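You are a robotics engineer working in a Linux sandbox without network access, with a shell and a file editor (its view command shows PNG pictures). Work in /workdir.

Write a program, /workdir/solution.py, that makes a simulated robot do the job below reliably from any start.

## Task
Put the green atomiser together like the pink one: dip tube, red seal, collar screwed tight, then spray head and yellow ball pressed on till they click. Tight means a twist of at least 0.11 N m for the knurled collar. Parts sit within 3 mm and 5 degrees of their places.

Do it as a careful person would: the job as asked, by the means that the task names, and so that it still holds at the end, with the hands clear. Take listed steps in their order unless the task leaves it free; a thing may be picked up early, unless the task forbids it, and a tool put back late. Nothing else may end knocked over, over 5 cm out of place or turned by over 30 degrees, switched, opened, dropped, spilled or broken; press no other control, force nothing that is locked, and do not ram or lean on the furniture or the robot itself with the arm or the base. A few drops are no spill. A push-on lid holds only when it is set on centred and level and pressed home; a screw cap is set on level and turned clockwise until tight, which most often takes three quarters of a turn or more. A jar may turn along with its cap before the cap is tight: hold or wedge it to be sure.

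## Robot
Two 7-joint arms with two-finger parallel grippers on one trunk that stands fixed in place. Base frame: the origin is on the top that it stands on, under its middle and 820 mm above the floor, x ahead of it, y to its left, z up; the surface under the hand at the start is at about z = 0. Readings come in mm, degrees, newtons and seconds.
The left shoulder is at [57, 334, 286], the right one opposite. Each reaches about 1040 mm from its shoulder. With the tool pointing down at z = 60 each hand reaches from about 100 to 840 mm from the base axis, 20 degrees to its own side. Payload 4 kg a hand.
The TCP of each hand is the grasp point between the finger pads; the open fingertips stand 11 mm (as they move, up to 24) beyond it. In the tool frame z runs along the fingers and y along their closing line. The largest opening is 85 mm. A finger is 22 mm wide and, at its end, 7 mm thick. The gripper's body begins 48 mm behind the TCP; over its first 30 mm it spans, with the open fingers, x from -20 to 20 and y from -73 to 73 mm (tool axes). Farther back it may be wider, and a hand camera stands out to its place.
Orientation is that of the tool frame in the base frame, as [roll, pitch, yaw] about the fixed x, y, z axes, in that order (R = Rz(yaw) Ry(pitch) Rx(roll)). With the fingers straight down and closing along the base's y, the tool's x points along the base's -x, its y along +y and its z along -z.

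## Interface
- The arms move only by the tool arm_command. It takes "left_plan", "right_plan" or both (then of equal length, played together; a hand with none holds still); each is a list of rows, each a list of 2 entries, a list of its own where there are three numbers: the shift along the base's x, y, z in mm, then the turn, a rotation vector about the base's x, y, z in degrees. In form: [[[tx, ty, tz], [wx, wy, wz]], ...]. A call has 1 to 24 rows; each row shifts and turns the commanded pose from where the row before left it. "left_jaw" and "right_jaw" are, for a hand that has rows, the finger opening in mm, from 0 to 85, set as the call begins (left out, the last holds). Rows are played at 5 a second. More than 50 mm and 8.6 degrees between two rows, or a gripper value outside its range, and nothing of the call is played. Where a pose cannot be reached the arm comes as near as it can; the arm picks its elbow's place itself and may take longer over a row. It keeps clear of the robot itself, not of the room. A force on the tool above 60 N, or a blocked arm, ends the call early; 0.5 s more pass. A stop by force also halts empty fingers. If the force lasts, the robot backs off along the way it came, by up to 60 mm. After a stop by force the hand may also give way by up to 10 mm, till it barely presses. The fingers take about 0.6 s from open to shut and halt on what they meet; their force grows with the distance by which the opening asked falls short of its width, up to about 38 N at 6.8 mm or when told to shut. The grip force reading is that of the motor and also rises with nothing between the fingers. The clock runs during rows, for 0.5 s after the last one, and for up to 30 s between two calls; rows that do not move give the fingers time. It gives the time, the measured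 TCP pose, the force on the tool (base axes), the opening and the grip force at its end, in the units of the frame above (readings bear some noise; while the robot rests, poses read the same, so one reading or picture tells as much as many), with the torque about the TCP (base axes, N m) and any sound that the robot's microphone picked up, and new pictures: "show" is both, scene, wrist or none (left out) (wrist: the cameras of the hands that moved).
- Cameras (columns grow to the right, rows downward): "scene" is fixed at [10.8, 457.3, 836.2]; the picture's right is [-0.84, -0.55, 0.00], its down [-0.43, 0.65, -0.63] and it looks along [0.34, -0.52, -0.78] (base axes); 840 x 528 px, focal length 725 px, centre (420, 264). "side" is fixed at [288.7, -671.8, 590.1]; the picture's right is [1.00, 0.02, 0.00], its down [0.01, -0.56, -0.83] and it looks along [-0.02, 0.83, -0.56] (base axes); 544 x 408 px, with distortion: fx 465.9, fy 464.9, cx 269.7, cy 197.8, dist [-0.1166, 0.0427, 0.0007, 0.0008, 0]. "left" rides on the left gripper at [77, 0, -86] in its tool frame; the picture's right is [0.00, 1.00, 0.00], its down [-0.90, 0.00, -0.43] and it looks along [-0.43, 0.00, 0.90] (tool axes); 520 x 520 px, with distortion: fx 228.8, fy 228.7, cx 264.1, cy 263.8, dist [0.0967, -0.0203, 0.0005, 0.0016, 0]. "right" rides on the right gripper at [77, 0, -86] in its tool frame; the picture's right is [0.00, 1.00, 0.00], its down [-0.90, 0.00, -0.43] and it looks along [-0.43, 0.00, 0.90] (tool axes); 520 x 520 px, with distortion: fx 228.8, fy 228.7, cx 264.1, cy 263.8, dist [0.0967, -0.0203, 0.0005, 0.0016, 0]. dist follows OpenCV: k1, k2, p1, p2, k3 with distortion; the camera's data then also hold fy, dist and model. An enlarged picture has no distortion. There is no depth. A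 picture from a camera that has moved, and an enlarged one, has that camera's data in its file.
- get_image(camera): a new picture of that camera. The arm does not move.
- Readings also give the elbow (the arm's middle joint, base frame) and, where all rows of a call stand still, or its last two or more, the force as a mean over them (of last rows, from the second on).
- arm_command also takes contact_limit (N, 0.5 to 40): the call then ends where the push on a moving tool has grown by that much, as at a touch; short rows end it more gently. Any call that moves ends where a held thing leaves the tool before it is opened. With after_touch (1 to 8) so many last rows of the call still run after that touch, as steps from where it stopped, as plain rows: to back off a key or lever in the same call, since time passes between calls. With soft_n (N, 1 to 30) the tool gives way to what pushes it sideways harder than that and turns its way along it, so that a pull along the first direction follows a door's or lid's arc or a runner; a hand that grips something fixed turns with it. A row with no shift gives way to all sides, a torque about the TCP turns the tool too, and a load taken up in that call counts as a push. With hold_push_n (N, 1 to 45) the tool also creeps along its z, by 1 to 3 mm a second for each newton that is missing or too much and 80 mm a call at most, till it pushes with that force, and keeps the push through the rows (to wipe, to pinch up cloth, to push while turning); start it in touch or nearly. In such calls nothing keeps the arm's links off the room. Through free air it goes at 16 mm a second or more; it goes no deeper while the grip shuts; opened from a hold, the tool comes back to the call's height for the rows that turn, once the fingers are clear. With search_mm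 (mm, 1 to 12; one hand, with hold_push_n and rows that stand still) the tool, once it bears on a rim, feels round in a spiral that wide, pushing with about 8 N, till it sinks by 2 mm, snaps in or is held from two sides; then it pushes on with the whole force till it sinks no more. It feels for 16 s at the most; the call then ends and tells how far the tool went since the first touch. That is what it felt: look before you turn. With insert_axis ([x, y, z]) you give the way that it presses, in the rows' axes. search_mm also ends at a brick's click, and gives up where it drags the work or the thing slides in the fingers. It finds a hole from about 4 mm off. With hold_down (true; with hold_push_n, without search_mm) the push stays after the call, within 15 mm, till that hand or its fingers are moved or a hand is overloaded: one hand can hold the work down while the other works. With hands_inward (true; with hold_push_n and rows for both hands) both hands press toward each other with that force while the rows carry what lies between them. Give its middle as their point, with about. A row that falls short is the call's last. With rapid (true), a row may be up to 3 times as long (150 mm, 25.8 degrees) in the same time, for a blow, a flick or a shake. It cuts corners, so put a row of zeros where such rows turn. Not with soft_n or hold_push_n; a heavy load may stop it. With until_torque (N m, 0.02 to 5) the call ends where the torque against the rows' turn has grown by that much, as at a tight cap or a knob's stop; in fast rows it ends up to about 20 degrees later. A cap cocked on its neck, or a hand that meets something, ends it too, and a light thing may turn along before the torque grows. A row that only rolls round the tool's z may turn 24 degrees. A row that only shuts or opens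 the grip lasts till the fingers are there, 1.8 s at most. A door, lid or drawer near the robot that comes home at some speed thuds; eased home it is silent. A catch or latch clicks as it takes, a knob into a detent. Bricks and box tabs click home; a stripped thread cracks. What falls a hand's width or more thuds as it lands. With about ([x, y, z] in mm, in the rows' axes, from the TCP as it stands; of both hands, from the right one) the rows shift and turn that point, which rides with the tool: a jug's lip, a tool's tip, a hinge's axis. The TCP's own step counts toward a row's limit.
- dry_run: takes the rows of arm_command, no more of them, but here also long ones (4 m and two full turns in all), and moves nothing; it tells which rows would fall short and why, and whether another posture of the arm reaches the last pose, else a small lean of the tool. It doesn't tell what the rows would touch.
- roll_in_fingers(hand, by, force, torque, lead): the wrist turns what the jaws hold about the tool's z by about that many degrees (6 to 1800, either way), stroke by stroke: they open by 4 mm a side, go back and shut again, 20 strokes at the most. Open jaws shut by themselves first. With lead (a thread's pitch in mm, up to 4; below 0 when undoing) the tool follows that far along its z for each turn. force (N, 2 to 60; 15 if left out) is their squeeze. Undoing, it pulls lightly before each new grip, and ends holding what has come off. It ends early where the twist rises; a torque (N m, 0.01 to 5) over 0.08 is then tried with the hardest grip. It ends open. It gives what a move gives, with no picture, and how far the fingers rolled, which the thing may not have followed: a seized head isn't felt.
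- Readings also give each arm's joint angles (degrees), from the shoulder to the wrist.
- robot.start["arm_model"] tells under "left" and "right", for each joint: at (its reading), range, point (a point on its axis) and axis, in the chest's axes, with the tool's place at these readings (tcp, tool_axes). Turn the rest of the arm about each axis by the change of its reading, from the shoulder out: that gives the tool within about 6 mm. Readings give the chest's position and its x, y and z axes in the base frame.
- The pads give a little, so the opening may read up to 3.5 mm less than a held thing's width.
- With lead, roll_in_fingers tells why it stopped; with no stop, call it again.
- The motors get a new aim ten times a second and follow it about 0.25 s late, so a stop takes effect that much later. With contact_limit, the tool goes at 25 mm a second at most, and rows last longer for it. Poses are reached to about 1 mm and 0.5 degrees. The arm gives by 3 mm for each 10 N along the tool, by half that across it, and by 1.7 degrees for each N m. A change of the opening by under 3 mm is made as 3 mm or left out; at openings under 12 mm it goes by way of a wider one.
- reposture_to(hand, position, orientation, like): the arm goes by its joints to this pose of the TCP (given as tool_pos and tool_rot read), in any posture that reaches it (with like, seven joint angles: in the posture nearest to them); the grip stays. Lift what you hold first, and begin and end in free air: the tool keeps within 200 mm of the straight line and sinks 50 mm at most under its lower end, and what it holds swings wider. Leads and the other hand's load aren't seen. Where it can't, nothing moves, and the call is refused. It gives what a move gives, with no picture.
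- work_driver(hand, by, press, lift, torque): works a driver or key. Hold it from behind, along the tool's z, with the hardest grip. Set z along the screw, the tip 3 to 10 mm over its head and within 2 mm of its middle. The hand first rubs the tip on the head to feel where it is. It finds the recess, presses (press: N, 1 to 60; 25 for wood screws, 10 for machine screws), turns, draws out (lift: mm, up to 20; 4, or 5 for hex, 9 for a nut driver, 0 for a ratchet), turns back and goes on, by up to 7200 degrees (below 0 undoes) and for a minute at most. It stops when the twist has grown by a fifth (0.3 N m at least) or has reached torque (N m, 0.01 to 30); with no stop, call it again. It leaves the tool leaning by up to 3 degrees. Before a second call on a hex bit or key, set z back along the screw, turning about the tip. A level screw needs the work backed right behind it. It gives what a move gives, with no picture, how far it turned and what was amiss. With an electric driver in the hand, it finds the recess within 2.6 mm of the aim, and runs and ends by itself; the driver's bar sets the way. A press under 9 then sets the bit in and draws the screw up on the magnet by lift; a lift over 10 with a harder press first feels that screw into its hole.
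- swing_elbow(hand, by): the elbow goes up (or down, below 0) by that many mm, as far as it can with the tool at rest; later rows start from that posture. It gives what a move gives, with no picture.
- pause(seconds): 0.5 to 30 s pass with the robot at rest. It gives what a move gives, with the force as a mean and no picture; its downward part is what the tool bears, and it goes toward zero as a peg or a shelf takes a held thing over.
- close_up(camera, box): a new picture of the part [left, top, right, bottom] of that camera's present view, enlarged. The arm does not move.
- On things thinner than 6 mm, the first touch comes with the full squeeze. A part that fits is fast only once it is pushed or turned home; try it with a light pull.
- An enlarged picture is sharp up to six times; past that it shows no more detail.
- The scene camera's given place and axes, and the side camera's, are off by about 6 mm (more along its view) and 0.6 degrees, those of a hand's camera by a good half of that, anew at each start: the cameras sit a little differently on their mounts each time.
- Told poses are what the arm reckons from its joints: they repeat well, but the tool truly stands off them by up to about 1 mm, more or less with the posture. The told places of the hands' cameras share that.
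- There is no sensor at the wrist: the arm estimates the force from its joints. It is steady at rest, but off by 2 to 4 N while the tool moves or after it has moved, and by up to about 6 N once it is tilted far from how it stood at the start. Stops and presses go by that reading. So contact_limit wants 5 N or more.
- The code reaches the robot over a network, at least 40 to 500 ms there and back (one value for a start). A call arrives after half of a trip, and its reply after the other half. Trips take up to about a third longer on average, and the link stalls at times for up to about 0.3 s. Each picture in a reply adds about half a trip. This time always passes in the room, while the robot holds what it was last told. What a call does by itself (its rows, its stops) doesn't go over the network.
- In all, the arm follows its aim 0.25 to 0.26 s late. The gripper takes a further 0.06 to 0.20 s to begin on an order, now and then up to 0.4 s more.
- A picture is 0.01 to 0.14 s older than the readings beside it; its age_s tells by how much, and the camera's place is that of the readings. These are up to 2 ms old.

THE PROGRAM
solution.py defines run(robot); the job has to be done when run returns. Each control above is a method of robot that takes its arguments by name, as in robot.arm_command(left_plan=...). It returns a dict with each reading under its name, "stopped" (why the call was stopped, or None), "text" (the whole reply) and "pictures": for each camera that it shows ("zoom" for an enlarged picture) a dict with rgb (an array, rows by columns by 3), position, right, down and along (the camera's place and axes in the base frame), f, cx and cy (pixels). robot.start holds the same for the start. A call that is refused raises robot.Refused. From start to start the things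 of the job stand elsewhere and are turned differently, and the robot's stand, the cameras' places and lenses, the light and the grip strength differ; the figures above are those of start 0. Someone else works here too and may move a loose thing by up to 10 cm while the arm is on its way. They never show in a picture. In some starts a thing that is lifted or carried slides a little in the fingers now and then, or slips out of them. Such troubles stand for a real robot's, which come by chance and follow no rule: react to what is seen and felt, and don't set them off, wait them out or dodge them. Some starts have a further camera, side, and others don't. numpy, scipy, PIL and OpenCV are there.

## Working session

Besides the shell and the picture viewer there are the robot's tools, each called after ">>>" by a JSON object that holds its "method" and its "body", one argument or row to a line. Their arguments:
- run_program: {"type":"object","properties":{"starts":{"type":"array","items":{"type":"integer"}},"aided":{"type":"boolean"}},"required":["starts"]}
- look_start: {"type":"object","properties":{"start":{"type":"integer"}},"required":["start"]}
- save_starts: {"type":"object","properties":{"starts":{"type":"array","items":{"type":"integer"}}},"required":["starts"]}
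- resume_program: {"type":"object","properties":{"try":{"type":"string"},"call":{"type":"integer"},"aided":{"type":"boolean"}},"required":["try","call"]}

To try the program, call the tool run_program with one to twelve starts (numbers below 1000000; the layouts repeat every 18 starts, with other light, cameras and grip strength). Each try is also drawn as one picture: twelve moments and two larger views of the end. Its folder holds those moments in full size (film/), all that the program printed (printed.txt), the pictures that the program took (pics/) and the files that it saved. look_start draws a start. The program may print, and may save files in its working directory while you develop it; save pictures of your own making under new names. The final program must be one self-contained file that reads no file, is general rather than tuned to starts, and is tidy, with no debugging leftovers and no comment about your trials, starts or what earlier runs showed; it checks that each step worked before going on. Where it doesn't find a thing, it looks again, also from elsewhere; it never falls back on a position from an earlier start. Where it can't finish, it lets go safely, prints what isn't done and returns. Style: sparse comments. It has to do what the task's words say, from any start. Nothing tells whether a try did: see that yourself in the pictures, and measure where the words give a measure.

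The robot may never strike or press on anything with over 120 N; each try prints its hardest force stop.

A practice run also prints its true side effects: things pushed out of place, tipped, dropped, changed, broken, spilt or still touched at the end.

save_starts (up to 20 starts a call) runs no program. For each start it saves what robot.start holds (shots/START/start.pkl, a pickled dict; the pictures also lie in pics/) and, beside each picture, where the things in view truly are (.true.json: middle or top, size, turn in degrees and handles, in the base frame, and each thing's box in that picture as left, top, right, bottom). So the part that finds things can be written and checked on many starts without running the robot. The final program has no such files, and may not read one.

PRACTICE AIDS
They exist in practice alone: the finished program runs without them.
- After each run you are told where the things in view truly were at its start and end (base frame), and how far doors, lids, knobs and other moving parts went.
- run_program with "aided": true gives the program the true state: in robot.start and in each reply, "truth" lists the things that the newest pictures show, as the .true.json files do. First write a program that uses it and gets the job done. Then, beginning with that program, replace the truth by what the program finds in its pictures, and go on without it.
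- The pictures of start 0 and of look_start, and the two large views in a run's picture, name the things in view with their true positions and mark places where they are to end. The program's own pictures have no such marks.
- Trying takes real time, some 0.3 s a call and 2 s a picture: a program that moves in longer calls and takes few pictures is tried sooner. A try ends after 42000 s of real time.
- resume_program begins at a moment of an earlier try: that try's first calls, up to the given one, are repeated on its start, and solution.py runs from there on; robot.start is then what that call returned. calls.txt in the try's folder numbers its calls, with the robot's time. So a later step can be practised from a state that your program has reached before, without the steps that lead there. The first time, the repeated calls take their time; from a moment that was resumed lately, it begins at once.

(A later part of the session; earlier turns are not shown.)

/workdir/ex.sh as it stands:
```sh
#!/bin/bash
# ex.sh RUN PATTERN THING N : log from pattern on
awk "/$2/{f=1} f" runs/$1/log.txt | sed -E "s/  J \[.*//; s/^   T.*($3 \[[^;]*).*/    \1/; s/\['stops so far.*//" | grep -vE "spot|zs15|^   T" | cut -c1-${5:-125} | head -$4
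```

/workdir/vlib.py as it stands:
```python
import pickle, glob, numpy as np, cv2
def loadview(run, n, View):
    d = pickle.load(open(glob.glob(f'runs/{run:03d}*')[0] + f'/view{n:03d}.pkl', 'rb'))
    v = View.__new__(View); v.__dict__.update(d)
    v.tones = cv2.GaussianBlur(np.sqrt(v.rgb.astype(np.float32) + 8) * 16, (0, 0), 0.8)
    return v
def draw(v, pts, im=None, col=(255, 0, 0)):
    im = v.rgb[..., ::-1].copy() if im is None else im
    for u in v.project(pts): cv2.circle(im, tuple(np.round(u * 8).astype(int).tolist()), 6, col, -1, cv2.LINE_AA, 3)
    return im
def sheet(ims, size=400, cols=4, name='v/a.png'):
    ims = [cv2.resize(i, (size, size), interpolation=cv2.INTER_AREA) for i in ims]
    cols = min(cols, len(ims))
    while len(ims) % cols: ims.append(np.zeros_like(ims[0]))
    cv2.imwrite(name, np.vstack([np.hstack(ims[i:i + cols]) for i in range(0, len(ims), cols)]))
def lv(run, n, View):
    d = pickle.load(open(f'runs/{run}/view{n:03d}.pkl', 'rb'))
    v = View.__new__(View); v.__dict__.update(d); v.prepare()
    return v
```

>>> {"method": "run_program", "body": {
  "starts": [0,1,2,3,4,5],
  "aided": true
}}

```text
start 0: the program ran to its end; ended at 954 s after 478 calls; force stops 0; side effects: none; picture: runs/043_start0/film.png
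truly, at the start (base frame, mm): dip tube middle [385.0, 125.0, 56.0], turned -98.0 degrees; neck seal middle [370.0, 203.0, 26.0], turned -98.0 degrees; knurled collar middle [282.0, 189.0, 21.0], turned -98.0 degrees; spray head middle [279.0, -168.0, 26.0], turned -98.0 degrees; squeeze ball middle [226.0, -235.0, 36.0], turned -98.0 degrees; roller heater lid middle [574.0, 302.0, 102.0], turned to -0.0 degrees (shut 0.0, open 95.0); nail lamp button middle [530.0, -186.0, 109.0], slid to -0.0 (shut 0.0, open 3.0); toothbrush charger plug middle [632.0, -275.0, 260.0], turned -98.0 degrees; nail lamp plug middle [658.0, -77.0, 260.0], turned -98.0 degrees; roller heater plug middle [714.0, 349.0, 260.0], turned -98.0 degrees; wax warmer plug middle [684.0, 121.0, 260.0], turned -98.0 degrees; ring box middle [562.0, -287.0, 497.0], turned -96.0 degrees; roller heater switch middle [495.0, 237.0, 28.0], turned to -0.0 degrees (shut 0.0, open 50.0); hair dryer switch middle [410.0, 372.0, 48.0], turned to -0.0 degrees (shut 0.0, open 50.0); finished pink atomiser middle [330.0, -246.0, 92.0], turned -98.0 degrees; nail lamp middle [517.0, -129.0, 53.0], turned -98.0 degrees
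truly, at the end (base frame, mm): dip tube middle [302.0, -85.0, 72.0], turned -94.0 degrees; neck seal middle [302.0, -85.0, 90.0], turned 108.0 degrees; knurled collar middle [302.0, -85.0, 86.0], turned -66.0 degrees; spray head middle [346.0, -157.0, 19.0], turned -23.0 degrees; squeeze ball middle [226.0, -235.0, 36.0], turned -98.0 degrees; lavender oil bottle pump middle [317.0, -602.0, 157.0], slid to -0.0 (shut 0.0, open 14.0); oil diffuser lid middle [459.0, -606.0, 108.0], turned to -0.0 degrees (shut 0.0, open 100.0); lavender oil bottle middle [323.0, -603.0, 67.0], turned -98.0 degrees; diffuser button middle [388.0, -596.0, 21.0], slid to -0.0 (shut 0.0, open 3.0); curling wand switch middle [229.0, -404.0, 44.0], turned to -0.0 degrees (shut 0.0, open 50.0); hot roller middle [425.0, 428.0, 30.0], turned 82.0 degrees; oil diffuser middle [456.0, -605.0, 45.0], turned -98.0 degrees; curling wand middle [221.0, -504.0, 18.0], turned -98.0 degrees; rechargeable cell middle [333.0, -419.0, 8.0], turned -78.0 degrees; hair dryer switch middle [410.0, 372.0, 48.0], turned to -0.0 degrees (shut 0.0, open 50.0); sprung minus contact middle [455.0, -444.0, 24.0], slid to -0.0 (shut 0.0, open 4.0)
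truly, parts that move: roller heater lid turns from 0 (shut) to 95 (open) degrees: -0 at the start, -0 to -0 on the way, -0 at the end; nail lamp button slides from 0 (shut) to 3 (open) mm: -0 at the start, -0 to -0 on the way, -0 at the end; roller heater switch turns from 0 (shut) to 50 (open) degrees: -0 at the start, -0 to -0 on the way, -0 at the end; hair dryer switch turns from 0 (shut) to 50 (open) degrees: -0 at the start, -0 to -0 on the way, -0 at the end; ring box lid turns from 0 (shut) to 115 (open) degrees: -0 at the start, -0 to -0 on the way, -0 at the end; cleaner start button slides from 0 (shut) to 3 (open) mm: -0 at the start, -0 to -0 on the way, -0 at the end; ultrasonic cleaner lid turns from 0 (shut) to 100 (open) degrees: -0 at the start, -0 to -0 on the way, -0 at the end; lavender oil bottle pump slides from 0 (shut) to 14 (open) mm: -0 at the start, -0 to -0 on the way, -0 at the end
Starting over: test drop.
Starting over: test drop.
Starting over: the collar had fallen over and now lies in the open.
Starting over: the collar had fallen over and now lies in the open.
Starting over: the collar has been stood up.
Starting over: test drop.
Starting over: the fingers met something beside the spray head.
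Starting over: the fingers met something beside the spray head.
Starting over: the fingers met something beside the spray head.
Starting over: the fingers met something beside the spray head.
Starting over: the fingers met something beside the spray head.
Starting over: the fingers met something beside the spray head.
Starting over: the fingers met something beside the spray head.
Starting over: the fingers met something beside the spray head.
Starting over: the fingers met something beside the spray head.
Starting over: the fingers met something beside the spray head.
Starting over: the fingers met something beside the spray head.
Stopped: too many tries. Not done: spray head, ball.

start 1: the program ran to its end; ended at 1010 s after 514 calls; force stops 0; side effects: none; picture: runs/043_start1/film.png
truly, at the start (base frame, mm): dip tube middle [349.0, 221.0, 56.0], turned -84.0 degrees; neck seal middle [316.0, 293.0, 26.0], turned -84.0 degrees; knurled collar middle [234.0, 259.0, 21.0], turned -84.0 degrees; spray head middle [317.0, -89.0, 26.0], turned -84.0 degrees; squeeze ball middle [282.0, -167.0, 36.0], turned -84.0 degrees; roller heater lid middle [490.0, 438.0, 102.0], turned to -0.0 degrees (shut 0.0, open 95.0); wax warmer plug middle [641.0, 289.0, 260.0], turned -84.0 degrees; roller heater plug middle [615.0, 518.0, 260.0], turned -84.0 degrees; roller heater switch middle [429.0, 356.0, 28.0], turned to -0.0 degrees (shut 0.0, open 50.0); wax heat dial middle [419.0, 204.0, 40.0], turned to 0.0 degrees (shut 0.0, open 140.0); hair dryer switch middle [314.0, 467.0, 48.0], turned to -0.0 degrees (shut 0.0, open 50.0); roller heater middle [491.0, 438.0, 35.0], turned -84.0 degrees; wax warmer cord middle [626.0, 298.0, 83.0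]; make-up lamp switch middle [673.0, 1.0, 375.0], turned to 50.0 degrees (shut 0.0, open 50.0); wax warmer middle [506.0, 214.0, 38.0], turned -84.0 degrees; hair dryer middle [301.0, 432.0, 36.0], turned -84.0 degrees
truly, at the end (base frame, mm): dip tube middle [319.0, -4.0, 72.0], turned -86.0 degrees; neck seal middle [319.0, -4.0, 90.0], turned -80.0 degrees; knurled collar middle [319.0, -4.0, 86.0], turned -89.0 degrees; spray head middle [315.0, -4.0, 118.0], turned -83.0 degrees; squeeze ball middle [281.0, 121.0, 27.0], turned -91.0 degrees; lavender oil bottle pump middle [459.0, -501.0, 157.0], slid to -0.0 (shut 0.0, open 14.0); hair dryer switch middle [314.0, 467.0, 48.0], turned to -0.0 degrees (shut 0.0, open 50.0); hot roller middle [315.0, 524.0, 30.0], turned 96.0 degrees; ultrasonic cleaner lid middle [445.0, 680.0, 99.0], turned to -0.0 degrees (shut 0.0, open 100.0); lavender oil bottle middle [465.0, -500.0, 67.0], turned -84.0 degrees; roller heater lid middle [490.0, 438.0, 102.0], turned to -0.0 degrees (shut 0.0, open 95.0); cleaner start button middle [379.0, 622.0, 25.0], slid to -0.0 (shut 0.0, open 3.0); hair dryer middle [301.0, 432.0, 36.0], turned -84.0 degrees; roller heater plug middle [615.0, 518.0, 260.0], turned -84.0 degrees; curling wand middle [341.0, -429.0, 18.0], turned -84.0 degrees; hair dryer cord middle [522.0, 589.0, 56.0]
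truly, parts that move: roller heater lid turns from 0 (shut) to 95 (open) degrees: -0 at the start, -0 to -0 on the way, -0 at the end; roller heater switch turns from 0 (shut) to 50 (open) degrees: -0 at the start, -0 to -0 on the way, -0 at the end; wax heat dial turns from 0 (shut) to 140 (open) degrees: 0 at the start, 0 to 0 on the way, 0 at the end; hair dryer switch turns from 0 (shut) to 50 (open) degrees: -0 at the start, -0 to -0 on the way, -0 at the end; make-up lamp switch turns from 0 (shut) to 50 (open) degrees: 50 at the start, 50 to 50 on the way, 50 at the end; nail lamp button slides from 0 (shut) to 3 (open) mm: -0 at the start, -0 to -0 on the way, -0 at the end; ultrasonic cleaner lid turns from 0 (shut) to 100 (open) degrees: -0 at the start, -0 to -0 on the way, -0 at the end; cleaner start button slides from 0 (shut) to 3 (open) mm: -0 at the start, -0 to -0 on the way, -0 at the end
Starting over: test drop.
Starting over: test drop.
Starting over: test drop.
Starting over: the spray head had fallen over and now lies in the open.
Starting over: the spray head slipped out of the fingers.
Starting over: the spray head has been stood up.
Starting over: test drop.
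Starting over: the fingers met something beside the ball.
Starting over: the ball had fallen over and now lies in the open.
Starting over: the ball is no longer where it was.
Starting over: the ball is no longer where it was.
Starting over: the ball is no longer where it was.
Starting over: the ball is no longer where it was.
Starting over: the ball is no longer where it was.
Starting over: the ball is no longer where it was.
Starting over: the ball is no longer where it was.
Starting over: the ball is no longer where it was.
Starting over: the ball is no longer where it was.
Stopped: too many tries. Not done: ball.

start 2: the program ran to its end; ended at 799 s after 387 calls; force stops 0; side effects: none; picture: runs/043_start2/film.png
truly, at the start (base frame, mm): dip tube middle [310.0, 241.0, 56.0], turned -77.0 degrees; neck seal middle [269.0, 309.0, 26.0], turned -77.0 degrees; knurled collar middle [192.0, 266.0, 21.0], turned -77.0 degrees; spray head middle [313.0, -71.0, 26.0], turned -77.0 degrees; squeeze ball middle [286.0, -152.0, 36.0], turned -77.0 degrees; roller heater plug middle [542.0, 565.0, 260.0], turned -77.0 degrees; wax warmer plug middle [593.0, 341.0, 260.0], turned -77.0 degrees; hair dryer plug middle [524.0, 643.0, 260.0], turned -77.0 degrees; roller heater lid middle [426.0, 473.0, 102.0], turned to -0.0 degrees (shut 0.0, open 95.0); make-up lamp switch middle [657.0, 58.0, 375.0], turned to 50.0 degrees (shut 0.0, open 50.0); nail lamp button middle [554.0, -1.0, 109.0], slid to -0.0 (shut 0.0, open 3.0); wax warmer cord middle [576.0, 349.0, 83.0]; roller heater cord middle [525.0, 571.0, 82.0]; green atomiser bottle middle [305.0, 15.0, 49.0], turned -77.0 degrees; nail lamp plug middle [637.0, 146.0, 260.0],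 turned -77.0 degrees; ring box middle [619.0, -85.0, 497.0], turned -76.0 degrees
truly, at the end (base frame, mm): dip tube middle [305.0, 15.0, 72.0], turned -77.0 degrees; neck seal middle [304.0, 14.0, 90.0], turned -69.0 degrees; knurled collar middle [304.0, 14.0, 86.0], turned -105.0 degrees; spray head middle [373.0, -34.0, 19.0], turned 13.0 degrees; squeeze ball middle [286.0, -152.0, 36.0], turned -77.0 degrees; roller heater lid middle [426.0, 473.0, 102.0], turned to -0.0 degrees (shut 0.0, open 95.0); roller heater plug middle [542.0, 565.0, 260.0], turned -77.0 degrees; lavender oil bottle pump middle [499.0, -464.0, 157.0], slid to -0.0 (shut 0.0, open 14.0); hair dryer plug middle [524.0, 643.0, 260.0], turned -77.0 degrees; ultrasonic cleaner lid middle [354.0, 708.0, 99.0], turned to -0.0 degrees (shut 0.0, open 100.0); hair dryer switch middle [248.0, 482.0, 48.0], turned to -0.0 degrees (shut 0.0, open 50.0); hot roller middle [243.0, 539.0, 30.0], turned 103.0 degrees; hair dryer cord middle [441.0, 626.0, 56.0]; cleaner start button middle [295.0, 643.0, 25.0], slid to -0.0 (shut 0.0, open 3.0); roller heater middle [427.0, 473.0, 35.0], turned -77.0 degrees; roller heater cord middle [525.0, 571.0, 82.0]
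truly, parts that move: roller heater lid turns from 0 (shut) to 95 (open) degrees: -0 at the start, -0 to -0 on the way, -0 at the end; make-up lamp switch turns from 0 (shut) to 50 (open) degrees: 50 at the start, 50 to 50 on the way, 50 at the end; nail lamp button slides from 0 (shut) to 3 (open) mm: -0 at the start, -0 to -0 on the way, -0 at the end; hair dryer switch turns from 0 (shut) to 50 (open) degrees: -0 at the start, -0 to -0 on the way, -0 at the end; ultrasonic cleaner lid turns from 0 (shut) to 100 (open) degrees: -0 at the start, -0 to -0 on the way, -0 at the end; cleaner start button slides from 0 (shut) to 3 (open) mm: -0 at the start, -0 to -0 on the way, -0 at the end; lavender oil bottle pump slides from 0 (shut) to 14 (open) mm: -0 at the start, -0 to -0 on the way, -0 at the end; wax heat dial turns from 0 (shut) to 140 (open) degrees: 0 at the start, 0 to 0 on the way, 0 at the end
Starting over: test drop.
Starting over: test drop.
Starting over: test drop.
Starting over: the fingers met something beside the spray head.
Starting over: the fingers met something beside the spray head.
Starting over: the fingers met something beside the spray head.
Starting over: the fingers met something beside the spray head.
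Starting over: the fingers met something beside the spray head.
Starting over: the fingers met something beside the spray head.
Starting over: the fingers met something beside the spray head.
Starting over: the fingers met something beside the spray head.
Starting over: the fingers met something beside the spray head.
Starting over: the fingers met something beside the spray head.
Starting over: the fingers met something beside the spray head.
Stopped: too many tries. Not done: spray head, ball.

start 3: the program ran to its end; ended at 984 s after 534 calls; force stops 0; side effects: none; picture: runs/043_start3/film.png
truly, at the start (base frame, mm): dip tube middle [351.0, 189.0, 56.0], turned -84.0 degrees; neck seal middle [318.0, 261.0, 26.0], turned -84.0 degrees; knurled collar middle [236.0, 227.0, 21.0], turned -84.0 degrees; spray head middle [320.0, -121.0, 26.0], turned -84.0 degrees; squeeze ball middle [284.0, -199.0, 36.0], turned -84.0 degrees; wax warmer plug middle [643.0, 258.0, 260.0], turned -84.0 degrees; roller heater lid middle [492.0, 407.0, 102.0], turned to -0.0 degrees (shut 0.0, open 95.0); wax warmer cord middle [628.0, 267.0, 83.0]; roller heater plug middle [617.0, 486.0, 260.0], turned -84.0 degrees; wax heat dial middle [421.0, 172.0, 40.0], turned to 0.0 degrees (shut 0.0, open 140.0); wax warmer middle [508.0, 182.0, 38.0], turned -84.0 degrees; roller heater switch middle [431.0, 324.0, 28.0], turned to -0.0 degrees (shut 0.0, open 50.0); nail lamp plug middle [665.0, 59.0, 260.0], turned -84.0 degrees; finished pink atomiser middle [388.0, -184.0, 92.0], turned -84.0 degrees; roller heater middle [492.0, 407.0, 35.0], turned -84.0 degrees; ring box middle [623.0, -168.0, 497.0], turned -82.0 degrees
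truly, at the end (base frame, mm): dip tube middle [321.0, -35.0, 72.0], turned -84.0 degrees; neck seal middle [321.0, -34.0, 90.0], turned 119.0 degrees; knurled collar middle [322.0, -35.0, 86.0], turned -108.0 degrees; spray head middle [317.0, -35.0, 118.0], turned -83.0 degrees; squeeze ball middle [321.0, -35.0, 147.0], turned -142.0 degrees; lavender oil bottle pump middle [462.0, -533.0, 157.0], slid to -0.0 (shut 0.0, open 14.0); ultrasonic cleaner lid middle [446.0, 648.0, 99.0], turned to -0.0 degrees (shut 0.0, open 100.0); hot roller middle [316.0, 493.0, 30.0], turned 96.0 degrees; hair dryer switch middle [316.0, 435.0, 48.0], turned to -0.0 degrees (shut 0.0, open 50.0); lavender oil bottle middle [468.0, -532.0, 67.0], turned -84.0 degrees; cleaner start button middle [380.0, 590.0, 25.0], slid to -0.0 (shut 0.0, open 3.0); roller heater lid middle [492.0, 407.0, 102.0], turned to -0.0 degrees (shut 0.0, open 95.0); hair dryer middle [302.0, 400.0, 36.0], turned -84.0 degrees; curling wand middle [344.0, -460.0, 18.0], turned -83.0 degrees; hair dryer plug middle [608.0, 566.0, 260.0], turned -84.0 degrees; ultrasonic cleaner middle [441.0, 648.0, 48.0], turned -84.0 degrees
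truly, parts that move: roller heater lid turns from 0 (shut) to 95 (open) degrees: -0 at the start, -0 to -0 on the way, -0 at the end; wax heat dial turns from 0 (shut) to 140 (open) degrees: 0 at the start, 0 to 0 on the way, 0 at the end; roller heater switch turns from 0 (shut) to 50 (open) degrees: -0 at the start, -0 to -0 on the way, -0 at the end; hair dryer switch turns from 0 (shut) to 50 (open) degrees: -0 at the start, -0 to -0 on the way, -0 at the end; nail lamp button slides from 0 (shut) to 3 (open) mm: -0 at the start, -0 to -0 on the way, -0 at the end; ring box lid turns from 0 (shut) to 115 (open) degrees: -0 at the start, -0 to -0 on the way, -0 at the end; ultrasonic cleaner lid turns from 0 (shut) to 100 (open) degrees: -0 at the start, -0 to -0 on the way, -0 at the end; cleaner start button slides from 0 (shut) to 3 (open) mm: -0 at the start, -0 to -0 on the way, -0 at the end
Starting over: test drop.
Starting over: the seal is no longer where it was.
Starting over: the seal slipped out of the fingers.
Starting over: test drop.
Starting over: test drop.
Starting over: the spray head had fallen over and now lies in the open.
Starting over: the spray head has been stood up.
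Starting over: the spray head slipped out of the fingers.
Starting over: test drop.
Starting over: the ball had fallen over and now lies in the open.
Starting over: the ball slipped out of the fingers.
Starting over: the ball had fallen over and now lies in the open.
Starting over: the ball has been stood up.
The atomiser is put together.

start 4: the program ran to its end; ended at 777 s after 443 calls; force stops 0; side effects: none; picture: runs/043_start4/film.png
truly, at the start (base frame, mm): dip tube middle [325.0, 194.0, 56.0], turned -83.0 degrees; neck seal middle [291.0, 266.0, 26.0], turned -83.0 degrees; knurled collar middle [209.0, 230.0, 21.0], turned -83.0 degrees; spray head middle [297.0, -116.0, 26.0], turned -83.0 degrees; squeeze ball middle [263.0, -195.0, 36.0], turned -83.0 degrees; toothbrush charger plug middle [666.0, -130.0, 260.0], turned -83.0 degrees; nail lamp button middle [545.0, -70.0, 109.0], slid to -0.0 (shut 0.0, open 3.0); nail lamp plug middle [641.0, 68.0, 260.0], turned -83.0 degrees; nail lamp middle [518.0, -18.0, 53.0], turned -83.0 degrees; finished pink atomiser middle [367.0, -178.0, 92.0], turned -83.0 degrees; toothbrush charger cord middle [649.0, -119.0, 85.0]; battery charger plug middle [685.0, -284.0, 260.0], turned -83.0 degrees; wax warmer plug middle [616.0, 266.0, 260.0], turned -83.0 degrees; green atomiser bottle middle [298.0, -31.0, 49.0], turned -83.0 degrees; curling wand cord middle [561.0, -241.0, 49.0]; nail lamp cord middle [626.0, 74.0, 81.0]
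truly, at the end (base frame, mm): dip tube middle [298.0, -31.0, 72.0], turned -90.0 degrees; neck seal middle [298.0, -31.0, 90.0], turned -81.0 degrees; knurled collar middle [298.0, -31.0, 86.0], turned -66.0 degrees; spray head middle [294.0, -31.0, 118.0], turned -85.0 degrees; squeeze ball middle [298.0, -31.0, 147.0], turned -13.0 degrees; lavender oil bottle pump middle [445.0, -526.0, 157.0], slid to -0.0 (shut 0.0, open 14.0); ultrasonic cleaner lid middle [414.0, 654.0, 99.0], turned to -0.0 degrees (shut 0.0, open 100.0); lavender oil bottle middle [451.0, -525.0, 67.0], turned -83.0 degrees; hot roller middle [287.0, 497.0, 30.0], turned 97.0 degrees; hair dryer switch middle [287.0, 440.0, 48.0], turned to -0.0 degrees (shut 0.0, open 50.0); roller heater lid middle [463.0, 413.0, 102.0], turned to -0.0 degrees (shut 0.0, open 95.0); cleaner start button middle [349.0, 596.0, 25.0], slid to -0.0 (shut 0.0, open 3.0); hair dryer cord middle [493.0, 565.0, 56.0]; ultrasonic cleaner middle [410.0, 654.0, 48.0], turned -83.0 degrees; curling wand middle [326.0, -455.0, 18.0], turned -83.0 degrees; hair dryer middle [274.0, 405.0, 36.0], turned -83.0 degrees
truly, parts that move: nail lamp button slides from 0 (shut) to 3 (open) mm: -0 at the start, -0 to -0 on the way, -0 at the end; ultrasonic cleaner lid turns from 0 (shut) to 100 (open) degrees: -0 at the start, -0 to -0 on the way, -0 at the end; hair dryer switch turns from 0 (shut) to 50 (open) degrees: -0 at the start, -0 to -0 on the way, -0 at the end; roller heater lid turns from 0 (shut) to 95 (open) degrees: -0 at the start, -0 to -0 on the way, -0 at the end; cleaner start button slides from 0 (shut) to 3 (open) mm: -0 at the start, -0 to -0 on the way, -0 at the end; lavender oil bottle pump slides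 from 0 (shut) to 14 (open) mm: -0 at the start, -0 to -0 on the way, -0 at the end; wax heat dial turns from 0 (shut) to 140 (open) degrees: 0 at the start, 0 to 0 on the way, 0 at the end; curling wand switch turns from 0 (shut) to 50 (open) degrees: -0 at the start, -0 to -0 on the way, -0 at the end
Starting over: test drop.
Starting over: the seal is no longer where it was.
Starting over: test drop.
Starting over: test drop.
Starting over: the spray head had fallen over and now lies in the open.
Starting over: the spray head slipped out of the fingers.
Starting over: the spray head has been stood up.
Starting over: test drop.
Starting over: the ball had fallen over and now lies in the open.
Starting over: the ball has been stood up.
The atomiser is put together.

start 5: the program ran to its end; ended at 876 s after 378 calls; force stops 0; side effects: none; picture: runs/043_start5/film.png
truly, at the start (base frame, mm): dip tube middle [297.0, 178.0, 56.0], turned -92.0 degrees; neck seal middle [275.0, 254.0, 26.0], turned -92.0 degrees; knurled collar middle [189.0, 232.0, 21.0], turned -92.0 degrees; spray head middle [219.0, -124.0, 26.0], turned -92.0 degrees; squeeze ball middle [172.0, -196.0, 36.0], turned -92.0 degrees; wax warmer plug middle [596.0, 201.0, 260.0], turned -92.0 degrees; roller heater plug middle [605.0, 431.0, 260.0], turned -92.0 degrees; roller heater lid middle [469.0, 371.0, 102.0], turned to -0.0 degrees (shut 0.0, open 95.0); nail lamp button middle [471.0, -119.0, 109.0], slid to -0.0 (shut 0.0, open 3.0); ring box middle [512.0, -217.0, 497.0], turned -91.0 degrees; toothbrush charger plug middle [580.0, -198.0, 260.0], turned -92.0 degrees; nail lamp plug middle [588.0, 1.0, 260.0], turned -92.0 degrees; ring box lid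 middle [511.0, -217.0, 519.0], turned to -0.0 degrees (shut 0.0, open 115.0); wax warmer cord middle [582.0, 213.0, 83.0]; roller heater switch middle [397.0, 299.0, 28.0], turned to -0.0 degrees (shut 0.0, open 50.0); roller heater middle [470.0, 371.0, 35.0], turned -92.0 degrees
truly, at the end (base frame, mm): dip tube middle [234.0, -40.0, 72.0], turned -91.0 degrees; neck seal middle [234.0, -41.0, 90.0], turned -98.0 degrees; knurled collar middle [234.0, -40.0, 86.0], turned -115.0 degrees; spray head middle [264.0, -112.0, 19.0], turned -25.0 degrees; squeeze ball middle [172.0, -196.0, 36.0], turned -92.0 degrees; lavender oil bottle pump middle [297.0, -553.0, 157.0], slid to -0.0 (shut 0.0, open 14.0); oil diffuser lid middle [438.0, -543.0, 108.0], turned to -0.0 degrees (shut 0.0, open 100.0); lavender oil bottle middle [303.0, -553.0, 67.0], turned -92.0 degrees; ultrasonic cleaner lid middle [461.0, 617.0, 99.0], turned to -0.0 degrees (shut 0.0, open 100.0); hot roller middle [309.0, 483.0, 30.0], turned 88.0 degrees; diffuser button middle [367.0, -540.0, 21.0], slid to -0.0 (shut 0.0, open 3.0); hair dryer switch middle [300.0, 426.0, 48.0], turned to -0.0 degrees (shut 0.0, open 50.0); cleaner start button middle [387.0, 570.0, 25.0], slid to -0.0 (shut 0.0, open 3.0); oil diffuser middle [436.0, -543.0, 45.0], turned -92.0 degrees; roller heater lid middle [469.0, 371.0, 102.0], turned to -0.0 degrees (shut 0.0, open 95.0); ultrasonic cleaner middle [456.0, 617.0, 48.0], turned -92.0 degrees
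truly, parts that move: roller heater lid turns from 0 (shut) to 95 (open) degrees: -0 at the start, -0 to -0 on the way, -0 at the end; nail lamp button slides from 0 (shut) to 3 (open) mm: -0 at the start, -0 to -0 on the way, -0 at the end; ring box lid turns from 0 (shut) to 115 (open) degrees: -0 at the start, -0 to -0 on the way, -0 at the end; roller heater switch turns from 0 (shut) to 50 (open) degrees: -0 at the start, -0 to -0 on the way, -0 at the end; hair dryer switch turns from 0 (shut) to 50 (open) degrees: -0 at the start, -0 to -0 on the way, -0 at the end; ultrasonic cleaner lid turns from 0 (shut) to 100 (open) degrees: -0 at the start, -0 to -0 on the way, -0 at the end; cleaner start button slides from 0 (shut) to 3 (open) mm: -0 at the start, -0 to -0 on the way, -0 at the end; wax heat dial turns from 0 (shut) to 140 (open) degrees: 0 at the start, 0 to 0 on the way, 0 at the end
Starting over: test drop.
Starting over: test drop.
Starting over: the collar is no longer where it was.
Starting over: test drop.
Starting over: the fingers met something beside the spray head.
Starting over: the fingers met something beside the spray head.
Starting over: the fingers met something beside the spray head.
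Starting over: the fingers met something beside the spray head.
Starting over: the fingers met something beside the spray head.
Starting over: the fingers met something beside the spray head.
Starting over: the fingers met something beside the spray head.
Starting over: the fingers met something beside the spray head.
Starting over: the fingers met something beside the spray head.
Starting over: the fingers met something beside the spray head.
Starting over: the fingers met something beside the spray head.
Stopped: too many tries. Not done: spray head, ball.
```

```bash
cd /workdir && ./ex.sh 043_start0 "DROP spray" "y head" 44 135; ./ex.sh 043_start2 "DROP spray" "y head" 24 135 | tail -14;  ./ex.sh 043_start5 "DROP spray" "y head" 24 135 | tail -14
```

```text
>>> DROP spray head 0.49 [ 292.4 -127.7  215.8]
#285 592s l  {'jaw': 38.0} [292.5, -127.6, 214.9] y-8 F [-1, 0, 1] gap 38.0  ['heard: thud'] 
>>> Starting over: test drop.
#286 593s l  {'jaw': 32.0} [302.4, -85.1, 214.3] y-0 F [-1, 0, 1] gap 31.9   
#287 594s l   [302.1, -85.4, 173.6] y-0 F [-1, 1, 1] gap 31.9   
    y head [346, -157, 19] y-23 t90
   fit v58 spray head [303.37 -86.85 114.58] tool [-1.08 -1.13 59.03] lean [-0.8 -0.5] sup 0.09 zs2.5
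   fit v58 spray head [294.24 -80.61 107.42] tool [ 8.13  5.07 66.12] lean [-10.1 -10.1] sup 0.28 zs2.5
#289 604s l   [302.1, -84.9, 214.8] y-0 F [-1, -1, -1] gap 31.9   
#290 606s l  {'jaw': 85.0} [329.7, 152.1, 270.3] y-0 F [-1, 0, 2] gap 85.1   
    y head [346, -157, 19] y-23 t90
#292 609s l  {'jaw': 85.0} [330.7, -98.0, 269.9] y-0 F [-1, 0, 0] gap 85.1   
    y head [346, -157, 19] y-23 t90
#294 611s l   [343.6, -150.8, 215.1] y-0 F [-1, 0, 2] gap 85.1   
    y head [346, -157, 19] y-23 t90
   fit v61 spray head [ 345.38 -150.3    12.  ] tool [ -0.71   1.22 203.1 ] lean [-0. -0.] sup 0.32 zs0
   LYING v61 [ 348.49 -143.1    20.79] tilt 90 b-113 sup 0.84
== pick spray head
== pick_fallen spray head
   dry 247 0 True
#297 616s l   [344.1, -150.4, 215.9] y158 F [-2, 0, 1] gap 85.1   
#298 619s l  {'jaw': 32.0} [349.8, -139.3, 215.1] y247 F [-2, 0, 1] gap 31.9   
#299 620s l   [349.0, -139.9, 215.2] y247 F [-2, 1, 1] gap 31.9   
#300 627s l  {'cl': 7} [349.5, -139.7, 76.3] y247 F [-2, 0, 2] gap 31.9   
    y head [346, -157, 19] y-23 t90
   fit v62 spray head [ 348.22 -142.93   21.33] tool [-3.38  0.39 54.97] lean [-22.5 -52.7] sup 0.94 zs2.5
#302 628s l   [348.9, -141.1, 77.0] y247 F [-1, 0, 2] gap 31.9   
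#303 630s l  {'cl': 7} [348.9, -141.5, 47.3] y247 F [0, 1, 1] gap 31.9 TOUCH  
>>> Starting over: the fingers met something beside the spray head.
#304 632s l   [349.1, -141.0, 215.3] y247 F [-1, 1, 2] gap 31.9   
#305 634s l   [349.8, -141.2, 214.4] y90 F [-1, 0, 1] gap 31.9   
#306 638s l  {'jaw': 85.0} [329.0, 152.3, 270.0] y-0 F [0, 0, 0] gap 85.1   
    y head [346, -157, 19] y-23 t90
#308 640s l  {'jaw': 85.0} [329.5, -98.5, 269.2] y-0 F [-1, 2, 2] gap 85.1   
    y head [346, -157, 19] y-23 t90
#310 641s l   [343.1, -151.1, 214.8] y-0 F [-1, 0, 0] gap 85.1   
    y head [346, -157, 19] y-23 t90
   fit v65 spray head [ 343.7 -148.8   12. ] tool [ -0.95   3.01 202.79] lean [-0.  0.] sup 0.29 zs0
   LYING v65 [ 348.47 -143.04   20.79] tilt 90 b-113 sup 0.87
== pick spray head
== pick_fallen spray head
   dry 247 0 True
#313 646s l   [341.9, -151.3, 214.8] y157 F [-2, 0, 1] gap 85.1   
#314 649s l  {'jaw': 32.0} [348.5, -139.8, 215.0] y247 F [-2, 0, 1] gap 32.5   
    y head [373, -34, 19] y13 t90
#201 427s l  {'jaw': 85.0} [329.8, -98.6, 269.8] y0 F [1, 3, 0] gap 85.1   
    y head [373, -34, 19] y13 t90
#203 429s l   [366.1, -31.0, 214.4] y0 F [2, 2, 0] gap 85.1   
    y head [373, -34, 19] y13 t90
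   fit v42 spray head [365.24 -29.77  12.  ] tool [  2.27   1.59 202.39] lean [-0. -0.] sup 0.30 zs0
   LYING v42 [365.9  -20.73  18.62] tilt 89 b-77 sup 0.86
== pick spray head
== pick_fallen spray head
   dry 283 1 True
#206 435s l   [365.1, -31.0, 215.2] y193 F [1, 1, 0] gap 85.1   
#207 438s l  {'jaw': 32.0} [365.3, -18.7, 214.9] y284 F [1, 1, -1] gap 31.5   
#208 439s l   [365.4, -18.8, 214.7] y283 tilt0.4,1.6 F [1, 1, 0] gap 31.5   
#209 446s l  {'cl': 7} [365.2, -18.8, 74.5] y283 tilt0.4,1.5 F [0, 2, 1] gap 31.5   
   LYING v44 [267.03 -97.27  20.61] tilt 90 b-114 sup 0.86
== pick spray head
== pick_fallen spray head
   dry 246 0 True
#201 469s l   [260.6, -107.7, 216.1] y156 F [2, 0, 3] gap 85.3   
#202 472s l  {'jaw': 32.0} [265.8, -95.0, 215.9] y246 F [1, 3, 3] gap 31.6   
#203 473s l   [266.1, -95.6, 216.0] y246 F [2, 3, 4] gap 31.6   
#204 480s l  {'cl': 7} [265.9, -95.1, 76.0] y246 F [2, 3, 4] gap 31.6   
    y head [264, -112, 19] y-25 t90
   fit v45 spray head [267.43 -97.74  21.07] tool [-1.7   1.99 54.95] lean [-23.7 -52.2] sup 0.91 zs2.5
#206 482s l   [267.4, -95.7, 76.9] y246 F [-1, 1, 2] gap 31.6   
#207 483s l   [268.1, -96.2, 76.5] y246 F [1, 3, 4] gap 31.6   
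#208 486s l  {'cl': 7} [268.5, -96.3, 47.4] y246 F [2, 2, 5] gap 31.6 TOUCH  
>>> Starting over: the fingers met something beside the spray head.
```

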